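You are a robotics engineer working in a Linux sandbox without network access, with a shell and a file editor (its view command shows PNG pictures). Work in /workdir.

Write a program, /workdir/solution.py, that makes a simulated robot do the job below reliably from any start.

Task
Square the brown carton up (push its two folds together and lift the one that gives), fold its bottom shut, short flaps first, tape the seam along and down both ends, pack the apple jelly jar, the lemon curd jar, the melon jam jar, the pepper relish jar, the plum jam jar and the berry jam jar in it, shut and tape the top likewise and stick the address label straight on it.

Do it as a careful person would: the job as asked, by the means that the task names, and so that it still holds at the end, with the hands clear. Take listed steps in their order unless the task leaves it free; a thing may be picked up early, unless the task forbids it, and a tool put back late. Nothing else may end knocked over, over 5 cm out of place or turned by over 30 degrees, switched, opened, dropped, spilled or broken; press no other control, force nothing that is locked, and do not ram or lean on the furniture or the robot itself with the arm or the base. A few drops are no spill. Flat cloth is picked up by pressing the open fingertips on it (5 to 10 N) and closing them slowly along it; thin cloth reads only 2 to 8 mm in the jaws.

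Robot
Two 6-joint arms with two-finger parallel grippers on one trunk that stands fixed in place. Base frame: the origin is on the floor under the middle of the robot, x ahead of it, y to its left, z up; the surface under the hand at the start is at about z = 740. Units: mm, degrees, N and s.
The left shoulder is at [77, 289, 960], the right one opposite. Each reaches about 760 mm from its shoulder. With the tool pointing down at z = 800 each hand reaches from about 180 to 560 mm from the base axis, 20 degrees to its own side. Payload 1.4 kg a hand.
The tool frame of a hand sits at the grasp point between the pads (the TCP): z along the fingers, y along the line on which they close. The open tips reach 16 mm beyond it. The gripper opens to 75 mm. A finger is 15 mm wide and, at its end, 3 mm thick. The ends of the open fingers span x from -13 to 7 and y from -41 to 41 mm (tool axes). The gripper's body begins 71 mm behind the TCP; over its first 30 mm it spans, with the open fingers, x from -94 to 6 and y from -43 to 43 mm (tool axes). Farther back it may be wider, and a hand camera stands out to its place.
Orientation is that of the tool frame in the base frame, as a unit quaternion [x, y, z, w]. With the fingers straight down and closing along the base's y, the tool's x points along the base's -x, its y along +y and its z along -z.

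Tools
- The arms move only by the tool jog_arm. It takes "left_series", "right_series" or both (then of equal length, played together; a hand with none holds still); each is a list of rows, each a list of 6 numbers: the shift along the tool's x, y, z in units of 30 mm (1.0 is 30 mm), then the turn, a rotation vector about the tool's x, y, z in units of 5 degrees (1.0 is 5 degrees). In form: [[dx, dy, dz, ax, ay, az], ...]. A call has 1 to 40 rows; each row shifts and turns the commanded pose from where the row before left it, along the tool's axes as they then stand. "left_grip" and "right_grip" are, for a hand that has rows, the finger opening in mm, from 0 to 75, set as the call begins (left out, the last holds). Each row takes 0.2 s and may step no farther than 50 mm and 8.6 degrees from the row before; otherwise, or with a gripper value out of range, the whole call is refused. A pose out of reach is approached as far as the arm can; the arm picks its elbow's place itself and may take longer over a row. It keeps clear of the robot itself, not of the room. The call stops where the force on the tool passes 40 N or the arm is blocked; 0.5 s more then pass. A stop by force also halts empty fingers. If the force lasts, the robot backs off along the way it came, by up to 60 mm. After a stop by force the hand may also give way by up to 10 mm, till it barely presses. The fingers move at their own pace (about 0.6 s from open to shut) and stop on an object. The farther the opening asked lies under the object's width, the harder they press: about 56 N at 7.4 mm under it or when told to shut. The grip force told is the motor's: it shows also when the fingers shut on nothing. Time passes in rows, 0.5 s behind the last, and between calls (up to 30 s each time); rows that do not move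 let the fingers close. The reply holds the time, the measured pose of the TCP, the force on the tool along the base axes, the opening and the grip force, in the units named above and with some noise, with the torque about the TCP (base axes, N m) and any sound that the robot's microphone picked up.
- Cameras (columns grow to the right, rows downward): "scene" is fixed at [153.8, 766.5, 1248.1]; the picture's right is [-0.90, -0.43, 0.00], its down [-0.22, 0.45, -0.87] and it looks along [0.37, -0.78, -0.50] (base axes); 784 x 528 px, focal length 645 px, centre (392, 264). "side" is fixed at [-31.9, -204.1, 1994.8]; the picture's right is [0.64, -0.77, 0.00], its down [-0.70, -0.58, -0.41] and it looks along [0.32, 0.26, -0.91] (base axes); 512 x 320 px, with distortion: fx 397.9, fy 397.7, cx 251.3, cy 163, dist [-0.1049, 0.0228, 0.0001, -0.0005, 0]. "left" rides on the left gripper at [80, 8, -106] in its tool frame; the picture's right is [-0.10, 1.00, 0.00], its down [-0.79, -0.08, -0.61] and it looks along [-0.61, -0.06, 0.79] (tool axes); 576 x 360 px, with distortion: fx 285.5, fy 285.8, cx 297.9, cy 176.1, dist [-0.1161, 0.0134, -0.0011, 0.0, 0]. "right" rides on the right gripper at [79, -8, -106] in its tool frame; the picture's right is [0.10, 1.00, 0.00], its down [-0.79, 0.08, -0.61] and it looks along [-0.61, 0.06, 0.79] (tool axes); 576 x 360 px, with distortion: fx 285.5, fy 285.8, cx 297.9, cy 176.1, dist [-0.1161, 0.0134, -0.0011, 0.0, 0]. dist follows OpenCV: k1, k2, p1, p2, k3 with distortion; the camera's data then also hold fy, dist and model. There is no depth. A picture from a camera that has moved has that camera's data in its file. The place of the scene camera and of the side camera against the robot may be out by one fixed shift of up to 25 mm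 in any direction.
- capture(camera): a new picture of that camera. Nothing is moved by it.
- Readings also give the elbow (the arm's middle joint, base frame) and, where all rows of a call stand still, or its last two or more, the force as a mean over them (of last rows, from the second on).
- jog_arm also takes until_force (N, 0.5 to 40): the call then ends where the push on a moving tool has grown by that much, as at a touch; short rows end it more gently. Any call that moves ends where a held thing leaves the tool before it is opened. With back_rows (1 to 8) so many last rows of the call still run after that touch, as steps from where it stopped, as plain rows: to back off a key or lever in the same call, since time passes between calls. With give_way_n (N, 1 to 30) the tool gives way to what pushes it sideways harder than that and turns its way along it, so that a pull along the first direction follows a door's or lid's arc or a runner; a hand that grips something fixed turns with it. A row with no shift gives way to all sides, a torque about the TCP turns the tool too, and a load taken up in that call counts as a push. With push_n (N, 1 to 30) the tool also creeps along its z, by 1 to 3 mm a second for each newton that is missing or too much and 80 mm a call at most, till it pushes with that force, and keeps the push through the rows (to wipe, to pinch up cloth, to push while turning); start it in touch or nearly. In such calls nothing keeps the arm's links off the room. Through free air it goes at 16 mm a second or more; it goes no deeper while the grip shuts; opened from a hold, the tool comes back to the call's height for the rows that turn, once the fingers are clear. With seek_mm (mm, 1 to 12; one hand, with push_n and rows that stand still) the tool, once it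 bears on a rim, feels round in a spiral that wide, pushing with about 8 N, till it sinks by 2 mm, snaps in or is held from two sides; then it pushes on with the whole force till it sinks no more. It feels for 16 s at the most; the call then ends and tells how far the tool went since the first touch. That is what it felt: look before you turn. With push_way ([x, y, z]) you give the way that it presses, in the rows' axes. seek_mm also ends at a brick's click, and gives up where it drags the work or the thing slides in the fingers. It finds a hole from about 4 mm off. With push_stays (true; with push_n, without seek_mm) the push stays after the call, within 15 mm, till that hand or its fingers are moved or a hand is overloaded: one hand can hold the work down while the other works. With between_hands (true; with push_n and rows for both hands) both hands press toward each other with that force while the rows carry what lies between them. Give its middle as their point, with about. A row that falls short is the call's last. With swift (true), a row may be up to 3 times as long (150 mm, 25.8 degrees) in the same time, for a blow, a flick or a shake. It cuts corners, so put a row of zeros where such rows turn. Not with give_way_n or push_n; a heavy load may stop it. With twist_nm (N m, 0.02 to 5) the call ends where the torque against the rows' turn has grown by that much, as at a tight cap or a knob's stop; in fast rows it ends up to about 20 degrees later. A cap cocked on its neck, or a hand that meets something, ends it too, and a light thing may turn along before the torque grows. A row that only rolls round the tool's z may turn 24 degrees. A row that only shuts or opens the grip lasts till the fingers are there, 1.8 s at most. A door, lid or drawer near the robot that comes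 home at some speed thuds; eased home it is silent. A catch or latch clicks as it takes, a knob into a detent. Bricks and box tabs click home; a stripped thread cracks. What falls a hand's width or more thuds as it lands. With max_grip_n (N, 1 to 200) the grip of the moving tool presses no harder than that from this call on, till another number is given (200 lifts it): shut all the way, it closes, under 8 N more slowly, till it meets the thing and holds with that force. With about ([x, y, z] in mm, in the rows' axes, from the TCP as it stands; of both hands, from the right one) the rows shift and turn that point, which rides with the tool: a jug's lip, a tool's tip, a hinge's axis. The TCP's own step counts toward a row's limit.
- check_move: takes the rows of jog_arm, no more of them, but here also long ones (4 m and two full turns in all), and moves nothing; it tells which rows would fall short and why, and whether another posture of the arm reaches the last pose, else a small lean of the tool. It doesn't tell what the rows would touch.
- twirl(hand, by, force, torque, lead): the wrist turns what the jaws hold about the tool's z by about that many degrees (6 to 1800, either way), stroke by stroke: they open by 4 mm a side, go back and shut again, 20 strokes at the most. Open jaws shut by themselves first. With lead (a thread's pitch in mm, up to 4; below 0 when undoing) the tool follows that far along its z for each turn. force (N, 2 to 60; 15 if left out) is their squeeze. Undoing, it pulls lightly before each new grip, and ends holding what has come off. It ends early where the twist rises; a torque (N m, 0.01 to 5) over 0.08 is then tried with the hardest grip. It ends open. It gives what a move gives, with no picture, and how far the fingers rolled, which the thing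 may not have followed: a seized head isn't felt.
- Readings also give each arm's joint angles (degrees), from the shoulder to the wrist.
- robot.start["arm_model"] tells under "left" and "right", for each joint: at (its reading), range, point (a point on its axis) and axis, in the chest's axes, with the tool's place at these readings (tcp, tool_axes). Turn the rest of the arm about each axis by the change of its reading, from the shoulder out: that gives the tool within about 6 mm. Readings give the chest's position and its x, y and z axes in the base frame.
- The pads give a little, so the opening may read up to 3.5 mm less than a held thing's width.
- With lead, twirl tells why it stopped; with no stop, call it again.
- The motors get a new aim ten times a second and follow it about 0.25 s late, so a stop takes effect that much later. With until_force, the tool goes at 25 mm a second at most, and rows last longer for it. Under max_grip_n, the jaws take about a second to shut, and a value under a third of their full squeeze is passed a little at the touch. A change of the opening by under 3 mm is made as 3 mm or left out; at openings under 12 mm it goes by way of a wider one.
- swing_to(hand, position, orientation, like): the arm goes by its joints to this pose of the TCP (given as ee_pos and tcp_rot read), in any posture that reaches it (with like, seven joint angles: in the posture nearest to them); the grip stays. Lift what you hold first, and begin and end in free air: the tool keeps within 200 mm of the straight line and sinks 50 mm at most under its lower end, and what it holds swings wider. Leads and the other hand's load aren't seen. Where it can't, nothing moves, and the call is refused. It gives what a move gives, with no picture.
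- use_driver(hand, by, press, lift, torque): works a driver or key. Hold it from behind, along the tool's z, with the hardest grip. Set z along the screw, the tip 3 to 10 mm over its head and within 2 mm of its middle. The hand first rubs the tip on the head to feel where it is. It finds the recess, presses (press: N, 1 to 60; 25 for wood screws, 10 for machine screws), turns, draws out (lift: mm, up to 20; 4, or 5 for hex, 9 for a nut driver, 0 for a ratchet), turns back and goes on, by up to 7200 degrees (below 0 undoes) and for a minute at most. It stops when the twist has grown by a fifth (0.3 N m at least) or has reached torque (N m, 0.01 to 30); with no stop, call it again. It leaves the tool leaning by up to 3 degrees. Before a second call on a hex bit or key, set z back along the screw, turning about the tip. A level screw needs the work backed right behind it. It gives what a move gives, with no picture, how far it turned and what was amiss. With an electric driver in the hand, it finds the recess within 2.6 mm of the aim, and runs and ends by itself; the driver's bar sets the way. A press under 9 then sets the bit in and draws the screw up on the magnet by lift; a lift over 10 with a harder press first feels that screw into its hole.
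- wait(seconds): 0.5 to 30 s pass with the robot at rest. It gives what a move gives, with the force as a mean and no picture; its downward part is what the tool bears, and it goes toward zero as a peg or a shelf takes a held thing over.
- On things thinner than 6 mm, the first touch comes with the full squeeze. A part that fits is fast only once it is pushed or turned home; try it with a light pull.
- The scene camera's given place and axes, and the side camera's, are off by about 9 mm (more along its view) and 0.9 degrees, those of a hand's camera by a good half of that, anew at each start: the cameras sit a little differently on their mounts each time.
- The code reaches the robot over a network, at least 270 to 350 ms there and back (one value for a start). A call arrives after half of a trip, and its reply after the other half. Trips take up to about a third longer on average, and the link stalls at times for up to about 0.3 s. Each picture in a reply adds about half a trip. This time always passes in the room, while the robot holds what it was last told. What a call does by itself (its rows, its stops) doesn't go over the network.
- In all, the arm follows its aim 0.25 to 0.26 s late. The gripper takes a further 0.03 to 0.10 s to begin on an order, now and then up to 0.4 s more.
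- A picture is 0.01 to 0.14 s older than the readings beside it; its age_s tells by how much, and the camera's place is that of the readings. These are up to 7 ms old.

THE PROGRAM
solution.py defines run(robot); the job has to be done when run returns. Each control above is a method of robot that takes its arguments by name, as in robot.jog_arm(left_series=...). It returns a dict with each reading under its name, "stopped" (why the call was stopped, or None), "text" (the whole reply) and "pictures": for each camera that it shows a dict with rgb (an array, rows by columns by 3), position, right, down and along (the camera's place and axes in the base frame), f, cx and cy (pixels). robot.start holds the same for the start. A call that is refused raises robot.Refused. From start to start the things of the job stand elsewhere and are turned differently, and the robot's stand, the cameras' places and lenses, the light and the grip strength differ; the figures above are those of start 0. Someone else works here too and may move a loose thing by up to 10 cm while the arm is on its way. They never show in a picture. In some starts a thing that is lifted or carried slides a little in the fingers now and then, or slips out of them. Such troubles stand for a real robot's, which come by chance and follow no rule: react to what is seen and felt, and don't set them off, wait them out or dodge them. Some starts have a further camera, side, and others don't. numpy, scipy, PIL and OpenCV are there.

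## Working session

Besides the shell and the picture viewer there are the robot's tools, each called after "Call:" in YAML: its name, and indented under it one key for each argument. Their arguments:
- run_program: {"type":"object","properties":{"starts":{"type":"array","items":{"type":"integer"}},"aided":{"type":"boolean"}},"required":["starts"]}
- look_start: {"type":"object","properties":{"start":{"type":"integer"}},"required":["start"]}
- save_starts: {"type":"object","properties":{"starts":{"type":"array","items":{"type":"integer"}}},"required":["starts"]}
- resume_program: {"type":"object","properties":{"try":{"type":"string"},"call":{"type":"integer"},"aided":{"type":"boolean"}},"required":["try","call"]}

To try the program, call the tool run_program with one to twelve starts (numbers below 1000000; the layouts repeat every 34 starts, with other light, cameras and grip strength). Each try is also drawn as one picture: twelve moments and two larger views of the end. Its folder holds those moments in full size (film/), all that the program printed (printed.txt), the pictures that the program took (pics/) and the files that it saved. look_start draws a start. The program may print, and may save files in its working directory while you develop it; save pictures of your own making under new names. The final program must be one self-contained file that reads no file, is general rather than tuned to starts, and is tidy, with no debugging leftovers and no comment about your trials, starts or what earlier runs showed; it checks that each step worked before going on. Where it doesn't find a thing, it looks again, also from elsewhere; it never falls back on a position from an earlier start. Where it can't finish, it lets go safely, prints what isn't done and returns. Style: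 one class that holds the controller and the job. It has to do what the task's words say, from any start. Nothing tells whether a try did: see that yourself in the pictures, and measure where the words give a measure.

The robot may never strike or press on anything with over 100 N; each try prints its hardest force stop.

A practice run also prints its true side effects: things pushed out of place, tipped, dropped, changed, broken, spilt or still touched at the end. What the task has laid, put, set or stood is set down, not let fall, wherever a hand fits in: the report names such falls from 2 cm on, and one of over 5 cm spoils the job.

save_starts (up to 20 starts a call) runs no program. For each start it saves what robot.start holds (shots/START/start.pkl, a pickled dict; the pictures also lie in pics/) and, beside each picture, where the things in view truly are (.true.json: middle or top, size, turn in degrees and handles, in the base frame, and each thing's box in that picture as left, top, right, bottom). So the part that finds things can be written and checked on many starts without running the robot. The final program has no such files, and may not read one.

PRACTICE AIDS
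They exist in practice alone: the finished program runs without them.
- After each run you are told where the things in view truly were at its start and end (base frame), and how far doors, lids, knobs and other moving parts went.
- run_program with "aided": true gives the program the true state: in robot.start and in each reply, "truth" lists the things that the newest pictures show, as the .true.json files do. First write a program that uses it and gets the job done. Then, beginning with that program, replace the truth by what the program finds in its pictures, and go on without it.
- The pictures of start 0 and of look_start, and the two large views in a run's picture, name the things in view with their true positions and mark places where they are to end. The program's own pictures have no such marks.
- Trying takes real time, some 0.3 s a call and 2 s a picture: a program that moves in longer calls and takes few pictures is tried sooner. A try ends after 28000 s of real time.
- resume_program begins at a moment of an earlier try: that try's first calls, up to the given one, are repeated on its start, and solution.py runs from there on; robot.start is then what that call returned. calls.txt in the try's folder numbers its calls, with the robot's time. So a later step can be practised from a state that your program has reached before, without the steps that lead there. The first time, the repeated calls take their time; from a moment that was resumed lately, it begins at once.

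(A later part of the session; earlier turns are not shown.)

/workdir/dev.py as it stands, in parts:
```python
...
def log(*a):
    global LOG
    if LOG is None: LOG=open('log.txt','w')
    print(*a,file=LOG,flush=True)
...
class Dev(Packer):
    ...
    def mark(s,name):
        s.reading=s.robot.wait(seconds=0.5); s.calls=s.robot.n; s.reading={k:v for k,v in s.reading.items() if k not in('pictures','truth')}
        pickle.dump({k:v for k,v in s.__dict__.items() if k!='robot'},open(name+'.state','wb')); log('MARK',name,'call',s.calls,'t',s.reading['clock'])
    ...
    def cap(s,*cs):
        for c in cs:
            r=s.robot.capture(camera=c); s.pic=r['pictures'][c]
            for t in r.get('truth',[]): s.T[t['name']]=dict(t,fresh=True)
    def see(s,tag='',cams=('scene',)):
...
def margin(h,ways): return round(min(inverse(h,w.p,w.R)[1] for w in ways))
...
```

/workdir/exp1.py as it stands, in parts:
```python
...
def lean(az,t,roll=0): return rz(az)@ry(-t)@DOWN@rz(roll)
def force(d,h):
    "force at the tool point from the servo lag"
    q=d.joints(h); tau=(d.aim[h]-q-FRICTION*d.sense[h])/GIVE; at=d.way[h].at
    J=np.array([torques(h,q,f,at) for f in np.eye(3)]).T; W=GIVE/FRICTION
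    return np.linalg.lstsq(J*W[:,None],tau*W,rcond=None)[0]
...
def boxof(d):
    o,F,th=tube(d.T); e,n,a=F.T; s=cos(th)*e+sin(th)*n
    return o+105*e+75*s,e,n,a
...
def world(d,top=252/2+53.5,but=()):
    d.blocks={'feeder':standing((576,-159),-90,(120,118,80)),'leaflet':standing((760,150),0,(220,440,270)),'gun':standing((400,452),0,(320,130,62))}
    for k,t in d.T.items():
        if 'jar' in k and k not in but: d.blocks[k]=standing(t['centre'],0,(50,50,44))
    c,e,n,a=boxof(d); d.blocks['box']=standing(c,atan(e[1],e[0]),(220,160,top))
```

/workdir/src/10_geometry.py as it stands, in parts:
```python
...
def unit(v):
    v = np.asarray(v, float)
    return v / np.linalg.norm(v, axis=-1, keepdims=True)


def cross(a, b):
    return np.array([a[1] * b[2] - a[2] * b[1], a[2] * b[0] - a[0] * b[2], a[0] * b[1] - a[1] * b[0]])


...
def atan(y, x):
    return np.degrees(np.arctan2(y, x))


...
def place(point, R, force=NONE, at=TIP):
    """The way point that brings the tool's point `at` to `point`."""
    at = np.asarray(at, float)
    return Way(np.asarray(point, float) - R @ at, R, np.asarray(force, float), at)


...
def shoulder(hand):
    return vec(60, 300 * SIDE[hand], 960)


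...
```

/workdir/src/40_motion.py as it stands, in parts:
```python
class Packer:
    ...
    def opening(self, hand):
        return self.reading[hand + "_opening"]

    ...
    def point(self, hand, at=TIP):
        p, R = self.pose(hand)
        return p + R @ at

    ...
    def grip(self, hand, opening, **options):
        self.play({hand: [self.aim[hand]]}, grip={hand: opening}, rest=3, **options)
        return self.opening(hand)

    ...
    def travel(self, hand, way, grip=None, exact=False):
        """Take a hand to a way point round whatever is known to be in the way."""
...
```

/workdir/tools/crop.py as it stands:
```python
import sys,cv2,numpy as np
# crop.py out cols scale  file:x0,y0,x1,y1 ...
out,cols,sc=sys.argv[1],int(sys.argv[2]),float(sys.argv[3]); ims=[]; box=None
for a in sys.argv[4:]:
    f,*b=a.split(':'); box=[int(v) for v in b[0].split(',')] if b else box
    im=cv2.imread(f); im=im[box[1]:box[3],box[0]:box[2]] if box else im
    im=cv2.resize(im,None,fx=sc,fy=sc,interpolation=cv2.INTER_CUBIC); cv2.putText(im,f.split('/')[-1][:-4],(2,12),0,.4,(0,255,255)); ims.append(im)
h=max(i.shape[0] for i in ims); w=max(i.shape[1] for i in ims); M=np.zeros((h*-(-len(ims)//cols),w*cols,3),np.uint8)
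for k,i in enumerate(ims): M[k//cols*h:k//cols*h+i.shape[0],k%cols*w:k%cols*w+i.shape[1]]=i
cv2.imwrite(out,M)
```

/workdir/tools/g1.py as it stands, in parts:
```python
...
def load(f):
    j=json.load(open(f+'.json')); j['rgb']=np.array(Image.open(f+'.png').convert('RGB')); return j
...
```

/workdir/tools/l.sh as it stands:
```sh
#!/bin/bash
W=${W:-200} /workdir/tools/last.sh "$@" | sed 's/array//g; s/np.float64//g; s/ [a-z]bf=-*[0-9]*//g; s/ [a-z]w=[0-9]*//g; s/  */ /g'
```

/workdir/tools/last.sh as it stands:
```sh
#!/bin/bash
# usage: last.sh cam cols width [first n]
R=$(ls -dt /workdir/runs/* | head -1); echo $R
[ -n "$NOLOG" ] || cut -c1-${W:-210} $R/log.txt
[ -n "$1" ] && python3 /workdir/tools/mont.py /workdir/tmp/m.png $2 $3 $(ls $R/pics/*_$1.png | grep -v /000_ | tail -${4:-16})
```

```bash
cd /workdir; tools/l.sh right 3 500 6 | grep -v '^T '
```

```text
/workdir/runs/072_start0
resumed 071_start0/moved drift [([ 0.1, 0. , -0.1]), ([-0.1, 0. , -0.2])]
pick [ 556. -376. 761.] 24.375 50 20
jar 49.8
 tcp [-44.1 -0.6 801.9] F [ 0.1 -0.2 2.1] jar [-46.4 -1.3 791. ] 2 True box [ 0.3 -1.3 0.2]
 tcp [-38.3 1.2 784.4] F [ 1.1 1.3 -3.4] jar [-38.7 -1.3 769. ] 1 True box [ 0.3 -2.7 0.1]
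 tcp [-11.7 -26.6 784.3] F [ 0.5 -0.1 -1.3] jar [-40.1 -0.6 769. ] 1 True box [-0.4 -3.1 0.4]
 tcp [-52.8 30.7 783.6] F [ 0.1 -0.4 0.7] jar [-56.7 52.4 769. ] 1 True box [ 7.6 -0.7 0.2]
 tcp [-15.1 -0.4 962. ] F [ 0.4 -0.1 1.1] jar [-55.1 54.6 769. ] 1 True box [ 4.3 -4.1 -0. ]
TIME 62.94082069396973
pick [ 454. -405. 761.] 24.375 60 20
jar 49.8
 tcp [-40.1 -7.4 804. ] F [ 0.1 -0.5 3. ] jar [-40.6 -5.5 791. ] 1 True box [-1.1 -0.7 0.3]
 tcp [-37.8 -6. 786.7] F [ 1.2 1.3 -3.3] jar [-37.3 -7.3 770. ] 1 True box [-1.1 -1.6 0.3]
 tcp [ -9.4 28.7 785.2] F [-0.6 0.2 -1.4] jar [-37.4 -7.7 769. ] 1 True box [ 0.4 -1.7 0.2]
 tcp [-50.1 -26.6 777.4] F [-0.9 -0.4 2. ] jar [-51.2 -49.7 769. ] 0 True box [-9.8 -2.8 0.3]
 tcp [-14.6 -1.2 959.9] F [-0. -0.6 2.1] jar [-53. -49.3 769. ] 1 True box [-8.4 -0.6 -0.3]
TIME 62.646891593933105
pick [ 355. -401. 761.] -18.782608695652176 60 20
jar 49.8
 tcp [ 35.2 6.4 810.9] F [ 0. -1.2 0.5] jar [ 34.3 4.8 796. ] 0 True box [ 0.5 -0.6 0.7]
 !! 622 ['the right forearm leant on something, up to 10 N']
 tcp [ 19.5 19.2 796.6] F [-0.8 -4.3 -6.5] jar [ 17.9 17.9 782. ] 6 True box [1.9 0.2 3.8]
 !! 624 ['the right forearm leant on something, up to 10 N']
 !! 625 ['the right forearm leant on something, up to 10 N']
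 tcp [ 10.6 -21.9 785.3] F [ 0.4 -0.6 -0.9] jar [ 13.3 22.8 767. ] 6 True box [-0.4 0.1 0.5]
 UNREACH right [396.4 -82.9 783.6] [ 42. 73.1 41.9 89.7 101.9 -39.7] -1
 !! 632 ['the right forearm leant on something, up to 9 N']
 tcp [ 22.9 56.6 806.2] F [-0.4 -5. -8.9] jar [ 15.2 39.7 773. ] 17 True box [17.9 -1.4 19. ]
 !! 634 ['the right forearm leant on something, up to 10 N']
 !! 635 ['the right forearm leant on something, up to 8 N']
 tcp [-12.7 2.3 964.9] F [ 0.2 -0.1 0.7] jar [ 14.2 49.5 767. ] 6 True box [0.1 0.5 0.1]
TIME 70.61273145675659
pick [ 340. -231. 761.] -18.782608695652176 60 20
 !! 642 ['the right forearm leant on something, up to 12 N']
 !! 643 ['the right forearm leant on something, up to 21 N']
 !! 644 ['the right forearm leant on something, up to 26 N']
 !! 645 ['the right forearm leant on something, up to 28 N']
jar 40.3
 !! 646 ['the right forearm leant on something, up to 21 N']
 tcp [ 39.5 -4.4 810.3] F [ 0.7 -0.5 -0.7] jar [247.1 4.1 761. ] 0 True box [-0.9 33.5 0.5]
 tcp [ 38.4 -6.1 777.8] F [ 0.4 -1.5 -3.1] jar [247.1 4.1 761. ] 0 True box [-0.9 33.5 0.3]
 tcp [ 8.5 25.1 786.8] F [ 0. -1.1 -2.1] jar [246.8 -1.6 761. ] 0 True box [ 4.7 32.6 0.3]
 !! 664 ['the right forearm leant on something, up to 8 N']
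 tcp [ 53.5 -32. 777.1] F [0.6 0.2 1.4] jar [252. 3.3 761. ] 0 True box [ 0.4 38.3 0.2]
 tcp [-15.4 -1.1 960.2] F [ 0.3 -0.4 1.3] jar [256.6 2.8 761. ] 0 True box [ 1.3 42.8 -0.1]
TIME 67.7705762386322
pick [ 234. -181. 761.] 24.375 90 20
jar 49.8
 tcp [-31.1 5.6 830.6] F [ 2.9 14.7 -22.8] jar [ 211.6 -120. 761. ] 0 False box [-0.1 0.6 0.3]
 tcp [-42.6 3.4 797.8] F [ 2.4 6. -13.6] jar [ 211.7 -120.7 761. ] 0 False box [0.5 0.6 0.2]
 tcp [-23.4 0.4 940.8] F [ 0.2 -0.2 1.7] jar [-35.5 1.5 769. ] 0 True box [2.5 3.3 0.1]
TIME 44.31025147438049
pick [249. -77. 761.] -18.782608695652176 60 20
 !! 693 ['heard: thud, thud']
jar 39.9
 !! 706 stopped in row 4 (right hand): the arm was blocked (hand on something outside); the comman []
```

View /workdir/tmp/m.png

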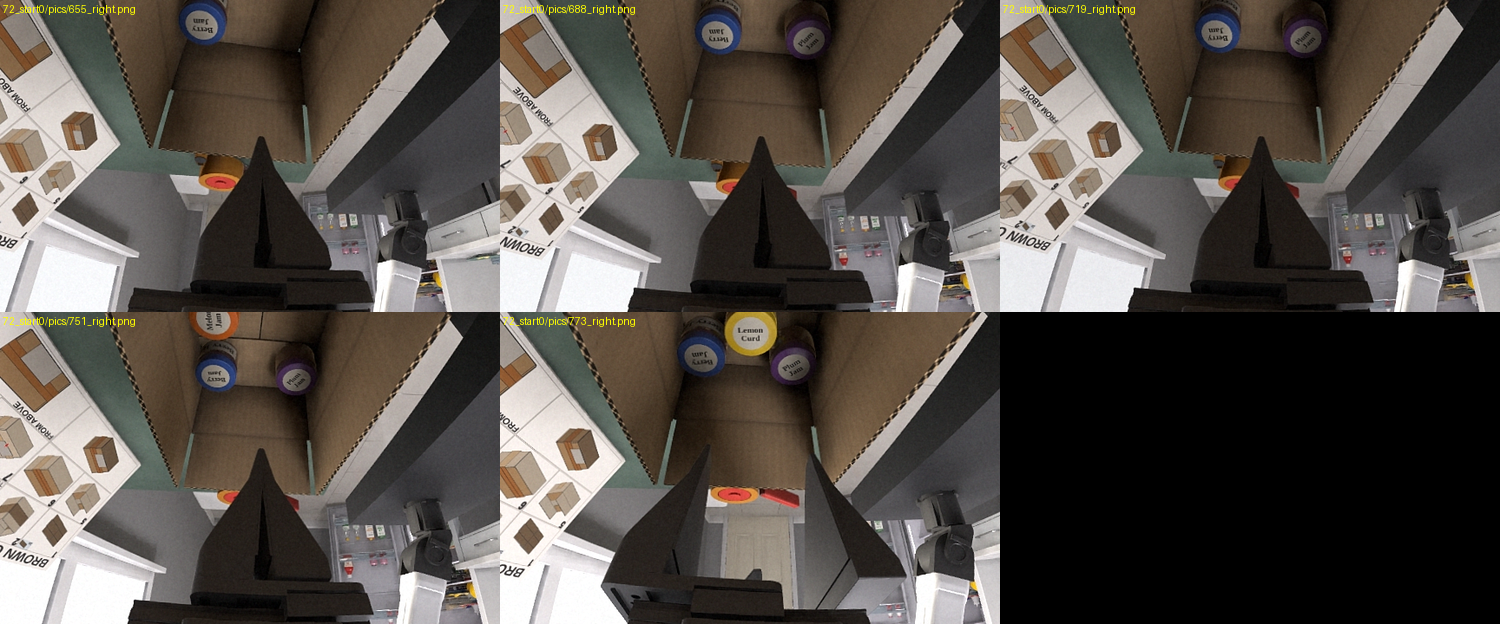

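```bash
cd /workdir
cat > tmp/t.py <<'E'
import sys,pickle; sys.path.insert(0,'/workdir')
from exp1 import *
T=pickle.load(open('tmp/truth.pkl','rb'))
def best(h,P,top=52):
    b=(-999,)
    for t in range(20,top+1,4):
        v=P-shoulder(h); w=place(vec(*P[:2],775),lean(atan(v[1],v[0]),t),at=vec(-3,0,4)); b=max(b,(margin(h,[w]),t))
    return b
for s in range(34):
    J=[np.array(v['centre']) for k,v in T[s].items() if 'jar' in k]; o=[]
    for P in J:
        b={h:best(h,P) for h in HANDS}
        if b[R][0]<8: o.append((P[:2].astype(int).tolist(),[round(np.linalg.norm((P-shoulder(h))[:2])) for h in HANDS],b[L],b[R]))
    lab=np.array(T[s]['address label']['centre'])
    print(s,len(J),'label',lab[:2],round(np.linalg.norm((lab-shoulder(R))[:2])),T[s]['address label']['yaw'],o)
E
python3 tmp/t.py
```

```text
0 6 label [ 550. -160.] 510 -90.0 []
1 6 label [ 557. -164.] 515 -83.0 []
2 6 label [ 600. -117.] 570 -86.0 []
3 6 label [664. -91.] 639 -86.0 []
4 6 label [ 606. -119.] 575 -89.0 []
5 6 label [662. -61.] 648 -93.0 [([736, 111], [702, 791], (-1, 52), (-93, 52))]
6 6 label [ 662. -253.] 604 -93.0 []
7 6 label [ 582. -158.] 541 -79.0 []
8 6 label [ 755. -114.] 719 -94.0 []
9 6 label [733. -96.] 703 -88.0 [([761, 94], [731, 804], (-32, 52), (-106, 52))]
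10 6 label [ 600. -181.] 553 -77.0 []
11 6 label [ 591. -245.] 534 -90.0 [([225, -277], [600, 167], (32, 52), (7, 20))]
12 6 label [ 588. -220.] 534 -90.0 []
13 6 label [ 637. -102.] 610 -64.0 [([694, 64], [676, 731], (14, 52), (-33, 52))]
14 6 label [ 666. -154.] 623 -72.0 [([671, 26], [670, 693], (16, 52), (7, 52))]
15 6 label [ 674. -254.] 616 -76.0 []
16 6 label [ 627. -169.] 582 -89.0 []
17 6 label [ 666. -114.] 634 -93.0 []
18 6 label [ 717. -204.] 664 -100.0 [([718, 88], [691, 764], (7, 52), (-65, 52))]
19 6 label [ 665. -152.] 623 -90.0 []
20 6 label [ 601. -248.] 543 -84.0 []
21 6 label [542. -65.] 536 -86.0 []
22 6 label [ 600. -160.] 558 -90.0 []
23 6 label [ 646. -161.] 602 -89.0 []
24 6 label [ 700. -110.] 668 -90.0 [([711, 84], [686, 756], (10, 52), (-57, 52))]
25 6 label [ 643. -217.] 589 -92.0 []
26 6 label [ 661. -192.] 611 -107.0 []
27 6 label [ 646. -159.] 603 -87.0 []
28 6 label [ 593. -167.] 549 -86.0 []
29 6 label [639. -79.] 620 -85.0 []
30 6 label [ 649. -175.] 602 -91.0 []
31 6 label [ 643. -215.] 589 -88.0 []
32 6 label [ 510. -253.] 452 -70.0 []
33 6 label [ 576. -157.] 535 -103.0 []
```

```bash
cd /workdir; cat > solution.py <<'E'
import sys,time; sys.path.insert(0,'/workdir')
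from exp1 import *
@safe
def run(robot):
    d=Dev(robot,'071_start0/moved')
    d.see('look',('scene','side')); world(d)
    for P,O in (((470,-170,865),lean(10,20)),((480,-230,830),lean(60,30)),((440,-175,835),lean(10,45))):
        d.travel(R,place(P,O),grip=75,exact=True); d.cap('right'); log(d.T['address label'],d.T.get('label feeder'))
E
```

```text
(no output)
```

Call:
resume_program:
  try: "071_start0"
  call: 540
  aided: true

```text
start 0: the program ran to its end; ended at 962 s after 12 calls; force stops 0; side effects: parcel right top is still touched; picture: runs/073_start0/film.png
truly, at the start (base frame, mm): brown carton middle [380.0, 230.0, 742.0], turned -90.0 degrees; apple jelly jar middle [265.0, -85.0, 761.0], turned -99.0 degrees; brown carton inside top [335.0, 230.0, 818.0], turned -90.0 degrees; lemon curd jar middle [234.0, -181.0, 761.0], turned -174.0 degrees; melon jam jar middle [347.0, -85.0, 761.0], turned -81.0 degrees; pepper relish jar middle [356.0, -225.0, 761.0], turned -9.0 degrees; plum jam jar middle [450.0, -66.0, 761.0], turned -143.0 degrees; berry jam jar middle [552.0, 11.0, 761.0], turned 52.0 degrees; address label middle [550.0, -160.0, 815.0], turned -90.0 degrees; brown carton back bottom flap middle [291.0, 80.0, 751.0], turned to 0.0 degrees (shut 90.0, open 0.0); brown carton back wall middle [380.0, 80.0, 751.0], turned to 178.0 degrees (shut 90.0, open 0.0); brown carton right bottom flap middle [295.0, 50.0, 744.0], turned to -0.0 degrees (shut 90.0, open 0.0); brown carton right wall middle [380.0, 50.0, 744.0], turned to 2.0 degrees (shut 90.0, open 0.0); brown carton front bottom flap middle [291.0, 230.0, 742.0], turned to 0.0 degrees (shut 90.0, open 0.0); brown carton back top flap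 middle [469.0, 80.0, 751.0], turned to 0.0 degrees (shut 90.0, open 0.0); brown carton left bottom flap middle [295.0, 260.0, 748.0], turned to 0.0 degrees (shut 90.0, open 0.0)
truly, at the end (base frame, mm): brown carton middle [459.0, -4.0, 792.0], turned -87.0 degrees; apple jelly jar middle [265.0, -85.0, 761.0], turned -99.0 degrees; lemon curd jar middle [234.0, -181.0, 761.0], turned -174.0 degrees; melon jam jar middle [355.0, -401.0, 761.0], turned -136.0 degrees; pepper relish jar middle [340.0, -231.0, 761.0], turned -11.0 degrees; plum jam jar middle [454.0, -405.0, 761.0], turned 171.0 degrees; berry jam jar middle [556.0, -376.0, 761.0], turned 9.0 degrees; address label middle [550.0, -159.0, 815.0], turned -90.0 degrees; brown carton right top flap middle [389.0, -117.0, 878.0], turned to 1.5 degrees (shut 90.0, open 0.0); brown carton right wall middle [388.0, -118.0, 793.0], turned to 87.4 degrees (shut 90.0, open 0.0); brown carton right bottom flap middle [384.0, -80.0, 746.0], turned to 89.7 degrees (shut 90.0, open 0.0); label feeder middle [576.0, -159.0, 777.0], turned -90.0 degrees; brown carton front top flap middle [460.0, -4.0, 881.0], turned to -0.0 degrees (shut 90.0, open 0.0); brown carton back top flap middle [306.0, -19.0, 883.0], turned to -0.9 degrees (shut 90.0, open 0.0); brown carton front bottom flap middle [420.0, -6.0, 742.0], turned to 89.8 degrees (shut 90.0, open 0.0); brown carton back wall middle [306.0, -19.0, 794.0], turned to 92.6 degrees (shut 90.0, open 0.0)
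truly, parts that move: brown carton back bottom flap turns from 90 (shut) to 0 (open) degrees: 0 at the start, 0 to 89.4 on the way, 89.4 at the end; brown carton back wall turns from 90 (shut) to 0 (open) degrees: 178 at the start, 92.6 to 178 on the way, 92.6 at the end; brown carton right bottom flap turns from 90 (shut) to 0 (open) degrees: -0 at the start, -0 to 89.7 on the way, 89.7 at the end; brown carton right wall turns from 90 (shut) to 0 (open) degrees: 2 at the start, 2 to 87.4 on the way, 87.4 at the end; brown carton front bottom flap turns from 90 (shut) to 0 (open) degrees: 0 at the start, 0 to 89.8 on the way, 89.8 at the end; brown carton back top flap turns from 90 (shut) to 0 (open) degrees: 0 at the start, -0.9 to 0 on the way, -0.9 at the end; brown carton left bottom flap turns from 90 (shut) to 0 (open) degrees: 0 at the start, 0 to 0 on the way, 0 at the end; brown carton right top flap turns from 90 (shut) to 0 (open) degrees: 0.7 at the start, 0.7 to 2.3 on the way, 1.5 at the end
```

```bash
cd /workdir; W=400 tools/l.sh | tail -1; R=$(ls -dt runs/* | head -1); F=($(ls $R/pics/*_right.png | tail -3)); python3 tools/crop.py tmp/m.png 3 1.6 ${F[0]}:130,0,460,230 ${F[1]} ${F[2]}
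```

```text
{'name': 'address label', 'centre': [550.0, -159.0, 815.0], 'size': [76.0, 114.0, 0.0], 'yaw': -90.0, 'tilt': 0, 'foot_top_z': [814.0, 816.0], 'fresh': True} {'name': 'label feeder', 'centre': [576.0, -159.0, 777.0], 'size': [120.0, 118.0, 75.0], 'yaw': -90.0, 'tilt': 0, 'foot_top_z': [740.0, 815.0], 'fresh': True}
```

View /workdir/tmp/m.png

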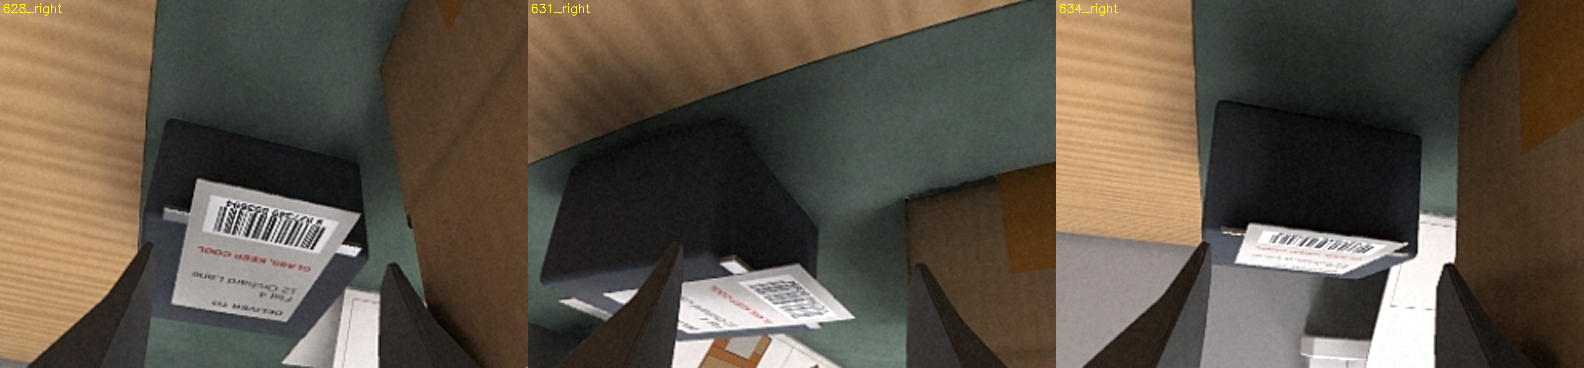

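```bash
cd /workdir; python3 - <<'E'
import cv2,numpy as np,json,pickle,sys
sys.path.insert(0,'.')
a=cv2.imread('runs/073_start0/film.png'); print(a.shape)
b=cv2.imread('shots/21/pics/000_scene.png'); s=cv2.imread('shots/0/pics/000_scene.png')
h=a.shape[0]; big=a[int(h*.58):]; big=cv2.resize(big,None,fx=1100/big.shape[1],fy=1100/big.shape[1])
l=cv2.resize(s[170:390,60:340],None,fx=2,fy=2,interpolation=cv2.INTER_CUBIC)
H=max(big.shape[0],l.shape[0]); M=np.zeros((H,1660,3),np.uint8); M[:big.shape[0],:1100]=big; M[:l.shape[0],1100:]=l; cv2.imwrite('tmp/m.png',M)
E
```

```text
(1000, 1280, 3)
```

View /workdir/tmp/m.png

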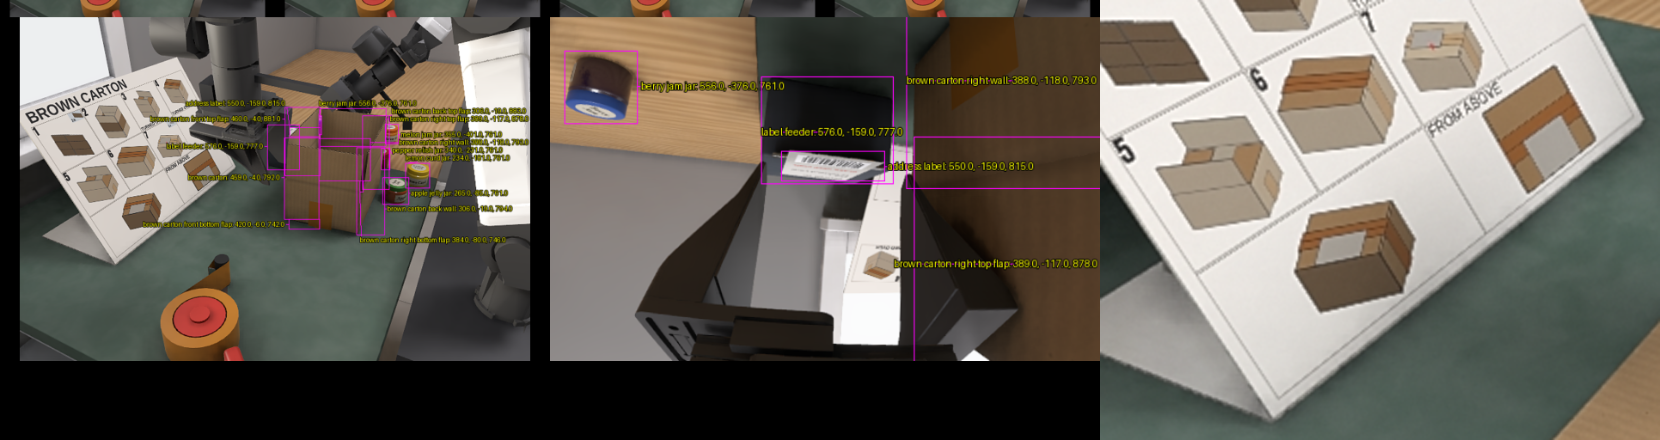

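```bash
cd /workdir; cat >> exp1.py <<'E'
def flat(az,p,side=1):
    "fingers closing in the vertical plane; camera to the left (side=1)"
    z=rz(az)@ry(p)@X; x=rz(az)@Y*side; return np.column_stack([x,cross(z,x),z])
E
cat > solution.py <<'E'
import sys,time; sys.path.insert(0,'/workdir')
from exp1 import *
@safe
def run(robot):
    d=Dev(robot,'065_start0/flip0')
    d.see('look',('scene','side')); world(d,180); c,e,n,a=boxof(d); e=unit(e*[1,1,0]); n=cross(Z,e)
    # push the box to the left
    O=lean(90,50); d.travel(L,place([300,420,960],lean(0,20)))
    d.travel(R,place(c+e*135-Z*10,O),grip=60); d.go(R,place(c+e*105-Z*10,O),place(c-e*25-Z*10,O),place(c+e*10,O),step=8); d.see('pushed',('scene','side')); world(d,180)
    E=vec(493,-159,815); O=flat(0,35); log(margin(R,[place(E,O)]))
    d.travel(R,place(E-X*30+Z*5,O),grip=30,exact=True); d.go(R,place(E+X*16,O),step=6,exact=True); d.cap('right'); log(d.grip(R,0)); d.cap('right'); d.mark('pinch')
    for v in ((14,0,8),(10,0,20),(10,0,40),(15,0,70),(15,0,110),(0,0,150)):
        d.go(R,place(E+v,O),step=5); d.cap('right','scene'); log(v,d.T['address label'],force(d,R),d.opening(R))
    d.mark('peeled')
E
```

```text
(no output)
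```

Call:
resume_program:
  try: "065_start0"
  call: 488
  aided: true

```text
start 0: the program ran to its end; ended at 900 s after 36 calls; force stops 0; side effects: none; picture: runs/074_start0/film.png
truly, at the start (base frame, mm): brown carton middle [380.0, 230.0, 742.0], turned -90.0 degrees; apple jelly jar middle [265.0, -85.0, 761.0], turned -99.0 degrees; brown carton inside top [335.0, 230.0, 818.0], turned -90.0 degrees; lemon curd jar middle [234.0, -181.0, 761.0], turned -174.0 degrees; melon jam jar middle [347.0, -85.0, 761.0], turned -81.0 degrees; pepper relish jar middle [356.0, -225.0, 761.0], turned -9.0 degrees; plum jam jar middle [450.0, -66.0, 761.0], turned -143.0 degrees; berry jam jar middle [552.0, 11.0, 761.0], turned 52.0 degrees; address label middle [550.0, -160.0, 815.0], turned -90.0 degrees; brown carton back bottom flap middle [291.0, 80.0, 751.0], turned to 0.0 degrees (shut 90.0, open 0.0); brown carton back wall middle [380.0, 80.0, 751.0], turned to 178.0 degrees (shut 90.0, open 0.0); brown carton right bottom flap middle [295.0, 50.0, 744.0], turned to -0.0 degrees (shut 90.0, open 0.0); brown carton right wall middle [380.0, 50.0, 744.0], turned to 2.0 degrees (shut 90.0, open 0.0); brown carton front bottom flap middle [291.0, 230.0, 742.0], turned to 0.0 degrees (shut 90.0, open 0.0); brown carton back top flap middle [469.0, 80.0, 751.0], turned to 0.0 degrees (shut 90.0, open 0.0); brown carton left bottom flap middle [295.0, 260.0, 748.0], turned to 0.0 degrees (shut 90.0, open 0.0)
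truly, at the end (base frame, mm): brown carton middle [336.0, 132.0, 866.0], turned -87.0 degrees; apple jelly jar middle [265.0, -85.0, 761.0], turned -99.0 degrees; brown carton inside top [412.0, 136.0, 911.0], turned -87.0 degrees; lemon curd jar middle [234.0, -181.0, 761.0], turned -174.0 degrees; melon jam jar middle [355.0, -401.0, 761.0], turned -136.0 degrees; pepper relish jar middle [356.0, -225.0, 761.0], turned -9.0 degrees; plum jam jar middle [454.0, -405.0, 761.0], turned 171.0 degrees; berry jam jar middle [556.0, -376.0, 761.0], turned 9.0 degrees; address label middle [550.0, -159.0, 815.0], turned -90.0 degrees; brown carton right wall middle [418.0, 26.0, 866.0], turned to 87.4 degrees (shut 90.0, open 0.0); label feeder middle [576.0, -159.0, 777.0], turned -90.0 degrees; brown carton right bottom flap middle [418.0, 64.0, 913.0], turned to 89.7 degrees (shut 90.0, open 0.0); brown carton left wall middle [408.0, 239.0, 866.0], turned to 87.4 degrees (shut 90.0, open 0.0); red tape gun middle [393.0, 455.0, 769.0], turned -42.0 degrees; brown carton left bottom flap middle [408.0, 201.0, 913.0], turned to 89.7 degrees (shut 90.0, open 0.0); brown carton right top flap middle [418.0, 26.0, 782.0], turned to 0.8 degrees (shut 90.0, open 0.0)
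truly, parts that move: brown carton back bottom flap turns from 90 (shut) to 0 (open) degrees: 0 at the start, 0 to 89.7 on the way, 89.7 at the end; brown carton back wall turns from 90 (shut) to 0 (open) degrees: 178 at the start, 92.6 to 178 on the way, 92.6 at the end; brown carton right bottom flap turns from 90 (shut) to 0 (open) degrees: -0 at the start, -0 to 89.7 on the way, 89.7 at the end; brown carton right wall turns from 90 (shut) to 0 (open) degrees: 2 at the start, 2 to 87.4 on the way, 87.4 at the end; brown carton front bottom flap turns from 90 (shut) to 0 (open) degrees: 0 at the start, 0 to 89.9 on the way, 89.9 at the end; brown carton back top flap turns from 90 (shut) to 0 (open) degrees: 0 at the start, 0 to 0 on the way, 0 at the end; brown carton left bottom flap turns from 90 (shut) to 0 (open) degrees: 0 at the start, 0 to 89.7 on the way, 89.7 at the end; brown carton left wall turns from 90 (shut) to 0 (open) degrees: 87.4 at the start, 87.4 to 87.4 on the way, 87.4 at the end
```

```bash
cd /workdir; W=260 tools/l.sh right 4 390 8
```

```text
/workdir/runs/074_start0
resumed 065_start0/flip0 drift [([0.1, 0.2, 0.2]), ([0.2, 0.1, 0. ])]
T look root=[336.0, -1.0, 866.0] yaw=-88.0 tilt=90 ltf=-0 rtf=1
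T pushed root=[336.0, 132.0, 866.0] yaw=-87.0 tilt=90 ftf=-0 rtf=1
17
0.0
MARK pinch call 505 t 878.2
(14, 0, 8) {'name': 'address label', 'centre': [550.0, -159.0, 815.0], 'size': [76.0, 114.0, 0.0], 'yaw': -90.0, 'tilt': 0, 'foot_top_z': [814.0, 816.0], 'fresh': True} [ 7. 2. -5.3] 0.0
(10, 0, 20) {'name': 'address label', 'centre': [550.0, -159.0, 815.0], 'size': [76.0, 114.0, 0.0], 'yaw': -90.0, 'tilt': 0, 'foot_top_z': [814.0, 816.0], 'fresh': True} [ 4.7 1.2 -3.5] 0.0
(10, 0, 40) {'name': 'address label', 'centre': [550.0, -159.0, 815.0], 'size': [76.0, 114.0, 0.0], 'yaw': -90.0, 'tilt': 0, 'foot_top_z': [814.0, 816.0], 'fresh': True} [ 3.7 1. -2.6] 0.0
(15, 0, 70) {'name': 'address label', 'centre': [550.0, -159.0, 815.0], 'size': [76.0, 114.0, 0.0], 'yaw': -90.0, 'tilt': 0, 'foot_top_z': [814.0, 816.0], 'fresh': True} [ 3.7 1. -3.2] 0.0
(15, 0, 110) {'name': 'address label', 'centre': [550.0, -159.0, 815.0], 'size': [76.0, 114.0, 0.0], 'yaw': -90.0, 'tilt': 0, 'foot_top_z': [814.0, 816.0], 'fresh': True} [ 2.3 0.7 -1.9] 0.0
(0, 0, 150) {'name': 'address label', 'centre': [550.0, -159.0, 815.0], 'size': [76.0, 114.0, 0.0], 'yaw': -90.0, 'tilt': 0, 'foot_top_z': [814.0, 816.0], 'fresh': True} [ 1.8 0.2 -1.1] 0.0
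MARK peeled call 524 t 899.7
```

View /workdir/tmp/m.png

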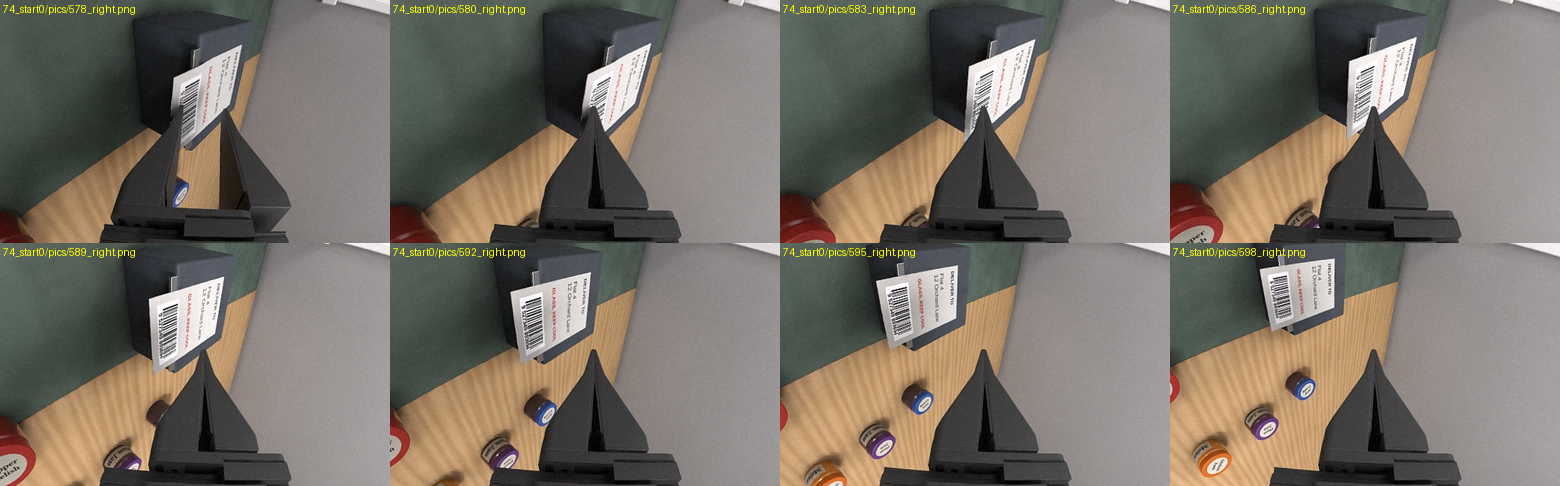

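```bash
cd /workdir; cat > solution.py <<'E'
import sys,time; sys.path.insert(0,'/workdir')
from exp1 import *
@safe
def run(robot):
    d=Dev(robot,'074_start0/peeled'); d.trim[R][:]=0
    E=vec(493,-159,806); O=flat(0,18); log(margin(R,[place(E,O)]))
    d.go(R,place(E-X*50+Z*80,O),place(E-X*30,O),grip=40,exact=True); d.cap('right'); d.go(R,place(E+X*16,O),step=6); d.cap('right'); log(d.point(R),d.grip(R,0),d.point(R)); d.cap('right'); d.mark('pinch')
    for v in ((14,0,12),(5,0,20),(-20,0,30),(-50,0,50),(-80,0,80)):
        d.go(R,place(E+v,O),step=5); d.cap('right'); log(v,d.T['address label'],force(d,R),d.opening(R))
    d.mark('peeled')
E
```

```text
(no output)
```

Call:
resume_program:
  try: "074_start0"
  call: 524
  aided: true

```text
start 0: the program ran to its end; ended at 905 s after 3 calls; force stops 0; side effects: none; picture: runs/075_start0/film.png
truly, at the start (base frame, mm): brown carton middle [380.0, 230.0, 742.0], turned -90.0 degrees; apple jelly jar middle [265.0, -85.0, 761.0], turned -99.0 degrees; brown carton inside top [335.0, 230.0, 818.0], turned -90.0 degrees; lemon curd jar middle [234.0, -181.0, 761.0], turned -174.0 degrees; melon jam jar middle [347.0, -85.0, 761.0], turned -81.0 degrees; pepper relish jar middle [356.0, -225.0, 761.0], turned -9.0 degrees; plum jam jar middle [450.0, -66.0, 761.0], turned -143.0 degrees; berry jam jar middle [552.0, 11.0, 761.0], turned 52.0 degrees; address label middle [550.0, -160.0, 815.0], turned -90.0 degrees; brown carton back bottom flap middle [291.0, 80.0, 751.0], turned to 0.0 degrees (shut 90.0, open 0.0); brown carton back wall middle [380.0, 80.0, 751.0], turned to 178.0 degrees (shut 90.0, open 0.0); brown carton right bottom flap middle [295.0, 50.0, 744.0],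 turned to -0.0 degrees (shut 90.0, open 0.0); brown carton right wall middle [380.0, 50.0, 744.0], turned to 2.0 degrees (shut 90.0, open 0.0); brown carton front bottom flap middle [291.0, 230.0, 742.0], turned to 0.0 degrees (shut 90.0, open 0.0); brown carton back top flap middle [469.0, 80.0, 751.0], turned to 0.0 degrees (shut 90.0, open 0.0); brown carton left bottom flap middle [295.0, 260.0, 748.0], turned to 0.0 degrees (shut 90.0, open 0.0)
truly, at the end (base frame, mm): brown carton middle [336.0, 132.0, 866.0], turned -87.0 degrees; apple jelly jar middle [265.0, -85.0, 761.0], turned -99.0 degrees; brown carton inside top [412.0, 136.0, 911.0], turned -87.0 degrees; lemon curd jar middle [234.0, -181.0, 761.0], turned -174.0 degrees; melon jam jar middle [355.0, -401.0, 761.0], turned -136.0 degrees; pepper relish jar middle [356.0, -225.0, 761.0], turned -9.0 degrees; plum jam jar middle [454.0, -405.0, 761.0], turned 171.0 degrees; berry jam jar middle [556.0, -376.0, 761.0], turned 9.0 degrees; address label middle [550.0, -159.0, 815.0], turned -90.0 degrees; label feeder middle [576.0, -159.0, 777.0], turned -90.0 degrees; brown carton right top flap middle [418.0, 26.0, 782.0], turned to 0.8 degrees (shut 90.0, open 0.0); brown carton right wall middle [418.0, 26.0, 866.0], turned to 87.4 degrees (shut 90.0, open 0.0); brown carton right bottom flap middle [418.0, 64.0, 913.0], turned to 89.7 degrees (shut 90.0, open 0.0); brown carton left wall middle [408.0, 239.0, 866.0], turned to 87.4 degrees (shut 90.0, open 0.0); red tape gun middle [393.0, 455.0, 769.0], turned -42.0 degrees; brown carton left bottom flap middle [408.0, 201.0, 913.0], turned to 89.7 degrees (shut 90.0, open 0.0)
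truly, parts that move: brown carton back bottom flap turns from 90 (shut) to 0 (open) degrees: 0 at the start, 0 to 89.7 on the way, 89.7 at the end; brown carton back wall turns from 90 (shut) to 0 (open) degrees: 178 at the start, 92.6 to 178 on the way, 92.6 at the end; brown carton right bottom flap turns from 90 (shut) to 0 (open) degrees: -0 at the start, -0 to 89.7 on the way, 89.7 at the end; brown carton right wall turns from 90 (shut) to 0 (open) degrees: 2 at the start, 2 to 87.4 on the way, 87.4 at the end; brown carton front bottom flap turns from 90 (shut) to 0 (open) degrees: 0 at the start, 0 to 89.9 on the way, 89.9 at the end; brown carton back top flap turns from 90 (shut) to 0 (open) degrees: 0 at the start, 0 to 0 on the way, 0 at the end; brown carton left bottom flap turns from 90 (shut) to 0 (open) degrees: 0 at the start, 0 to 89.7 on the way, 89.7 at the end; brown carton left wall turns from 90 (shut) to 0 (open) degrees: 87.4 at the start, 87.4 to 87.4 on the way, 87.4 at the end
```

```bash
cd /workdir; W=260 tools/l.sh right 4 390 8
```

```text
/workdir/runs/075_start0
resumed 074_start0/peeled drift [([ 0.2, 0.2, -0.1]), ([ 0. , 0.1, -0.1])]
2
 UNREACH right [ 443.8 -156. 826.9] [ 23.9 41.1 155.5 -87.7 112.4 99.9] 0
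 !! 526 ['right hand out of reach, approached as far as the arm can: row 1 (row 1: joint 4 at its end (1 is at the shoulder); short by 17.0 mm and 4.0 degrees)']
T ABORT root=[336.0, 132.0, 866.0] yaw=-87.0 tilt=90 rtf=1ls: cannot access '/workdir/runs/075_start0/pics/*_right.png': No such file or directory
Traceback (most recent call last):
  File "/workdir/tools/mont.py", line 15, in <module>
    mont(sys.argv[4:],sys.argv[1],int(sys.argv[2]),int(sys.argv[3]))
    ~~~~^^^^^^^^^^^^^^^^^^^^^^^^^^^^^^^^^^^^^^^^^^^^^^^^^^^^^^^^^^^^
  File "/workdir/tools/mont.py", line 7, in mont
    h=max(i.height for i in ims); rows=(len(ims)+cols-1)//cols
ValueError: max() iterable argument is empty
```

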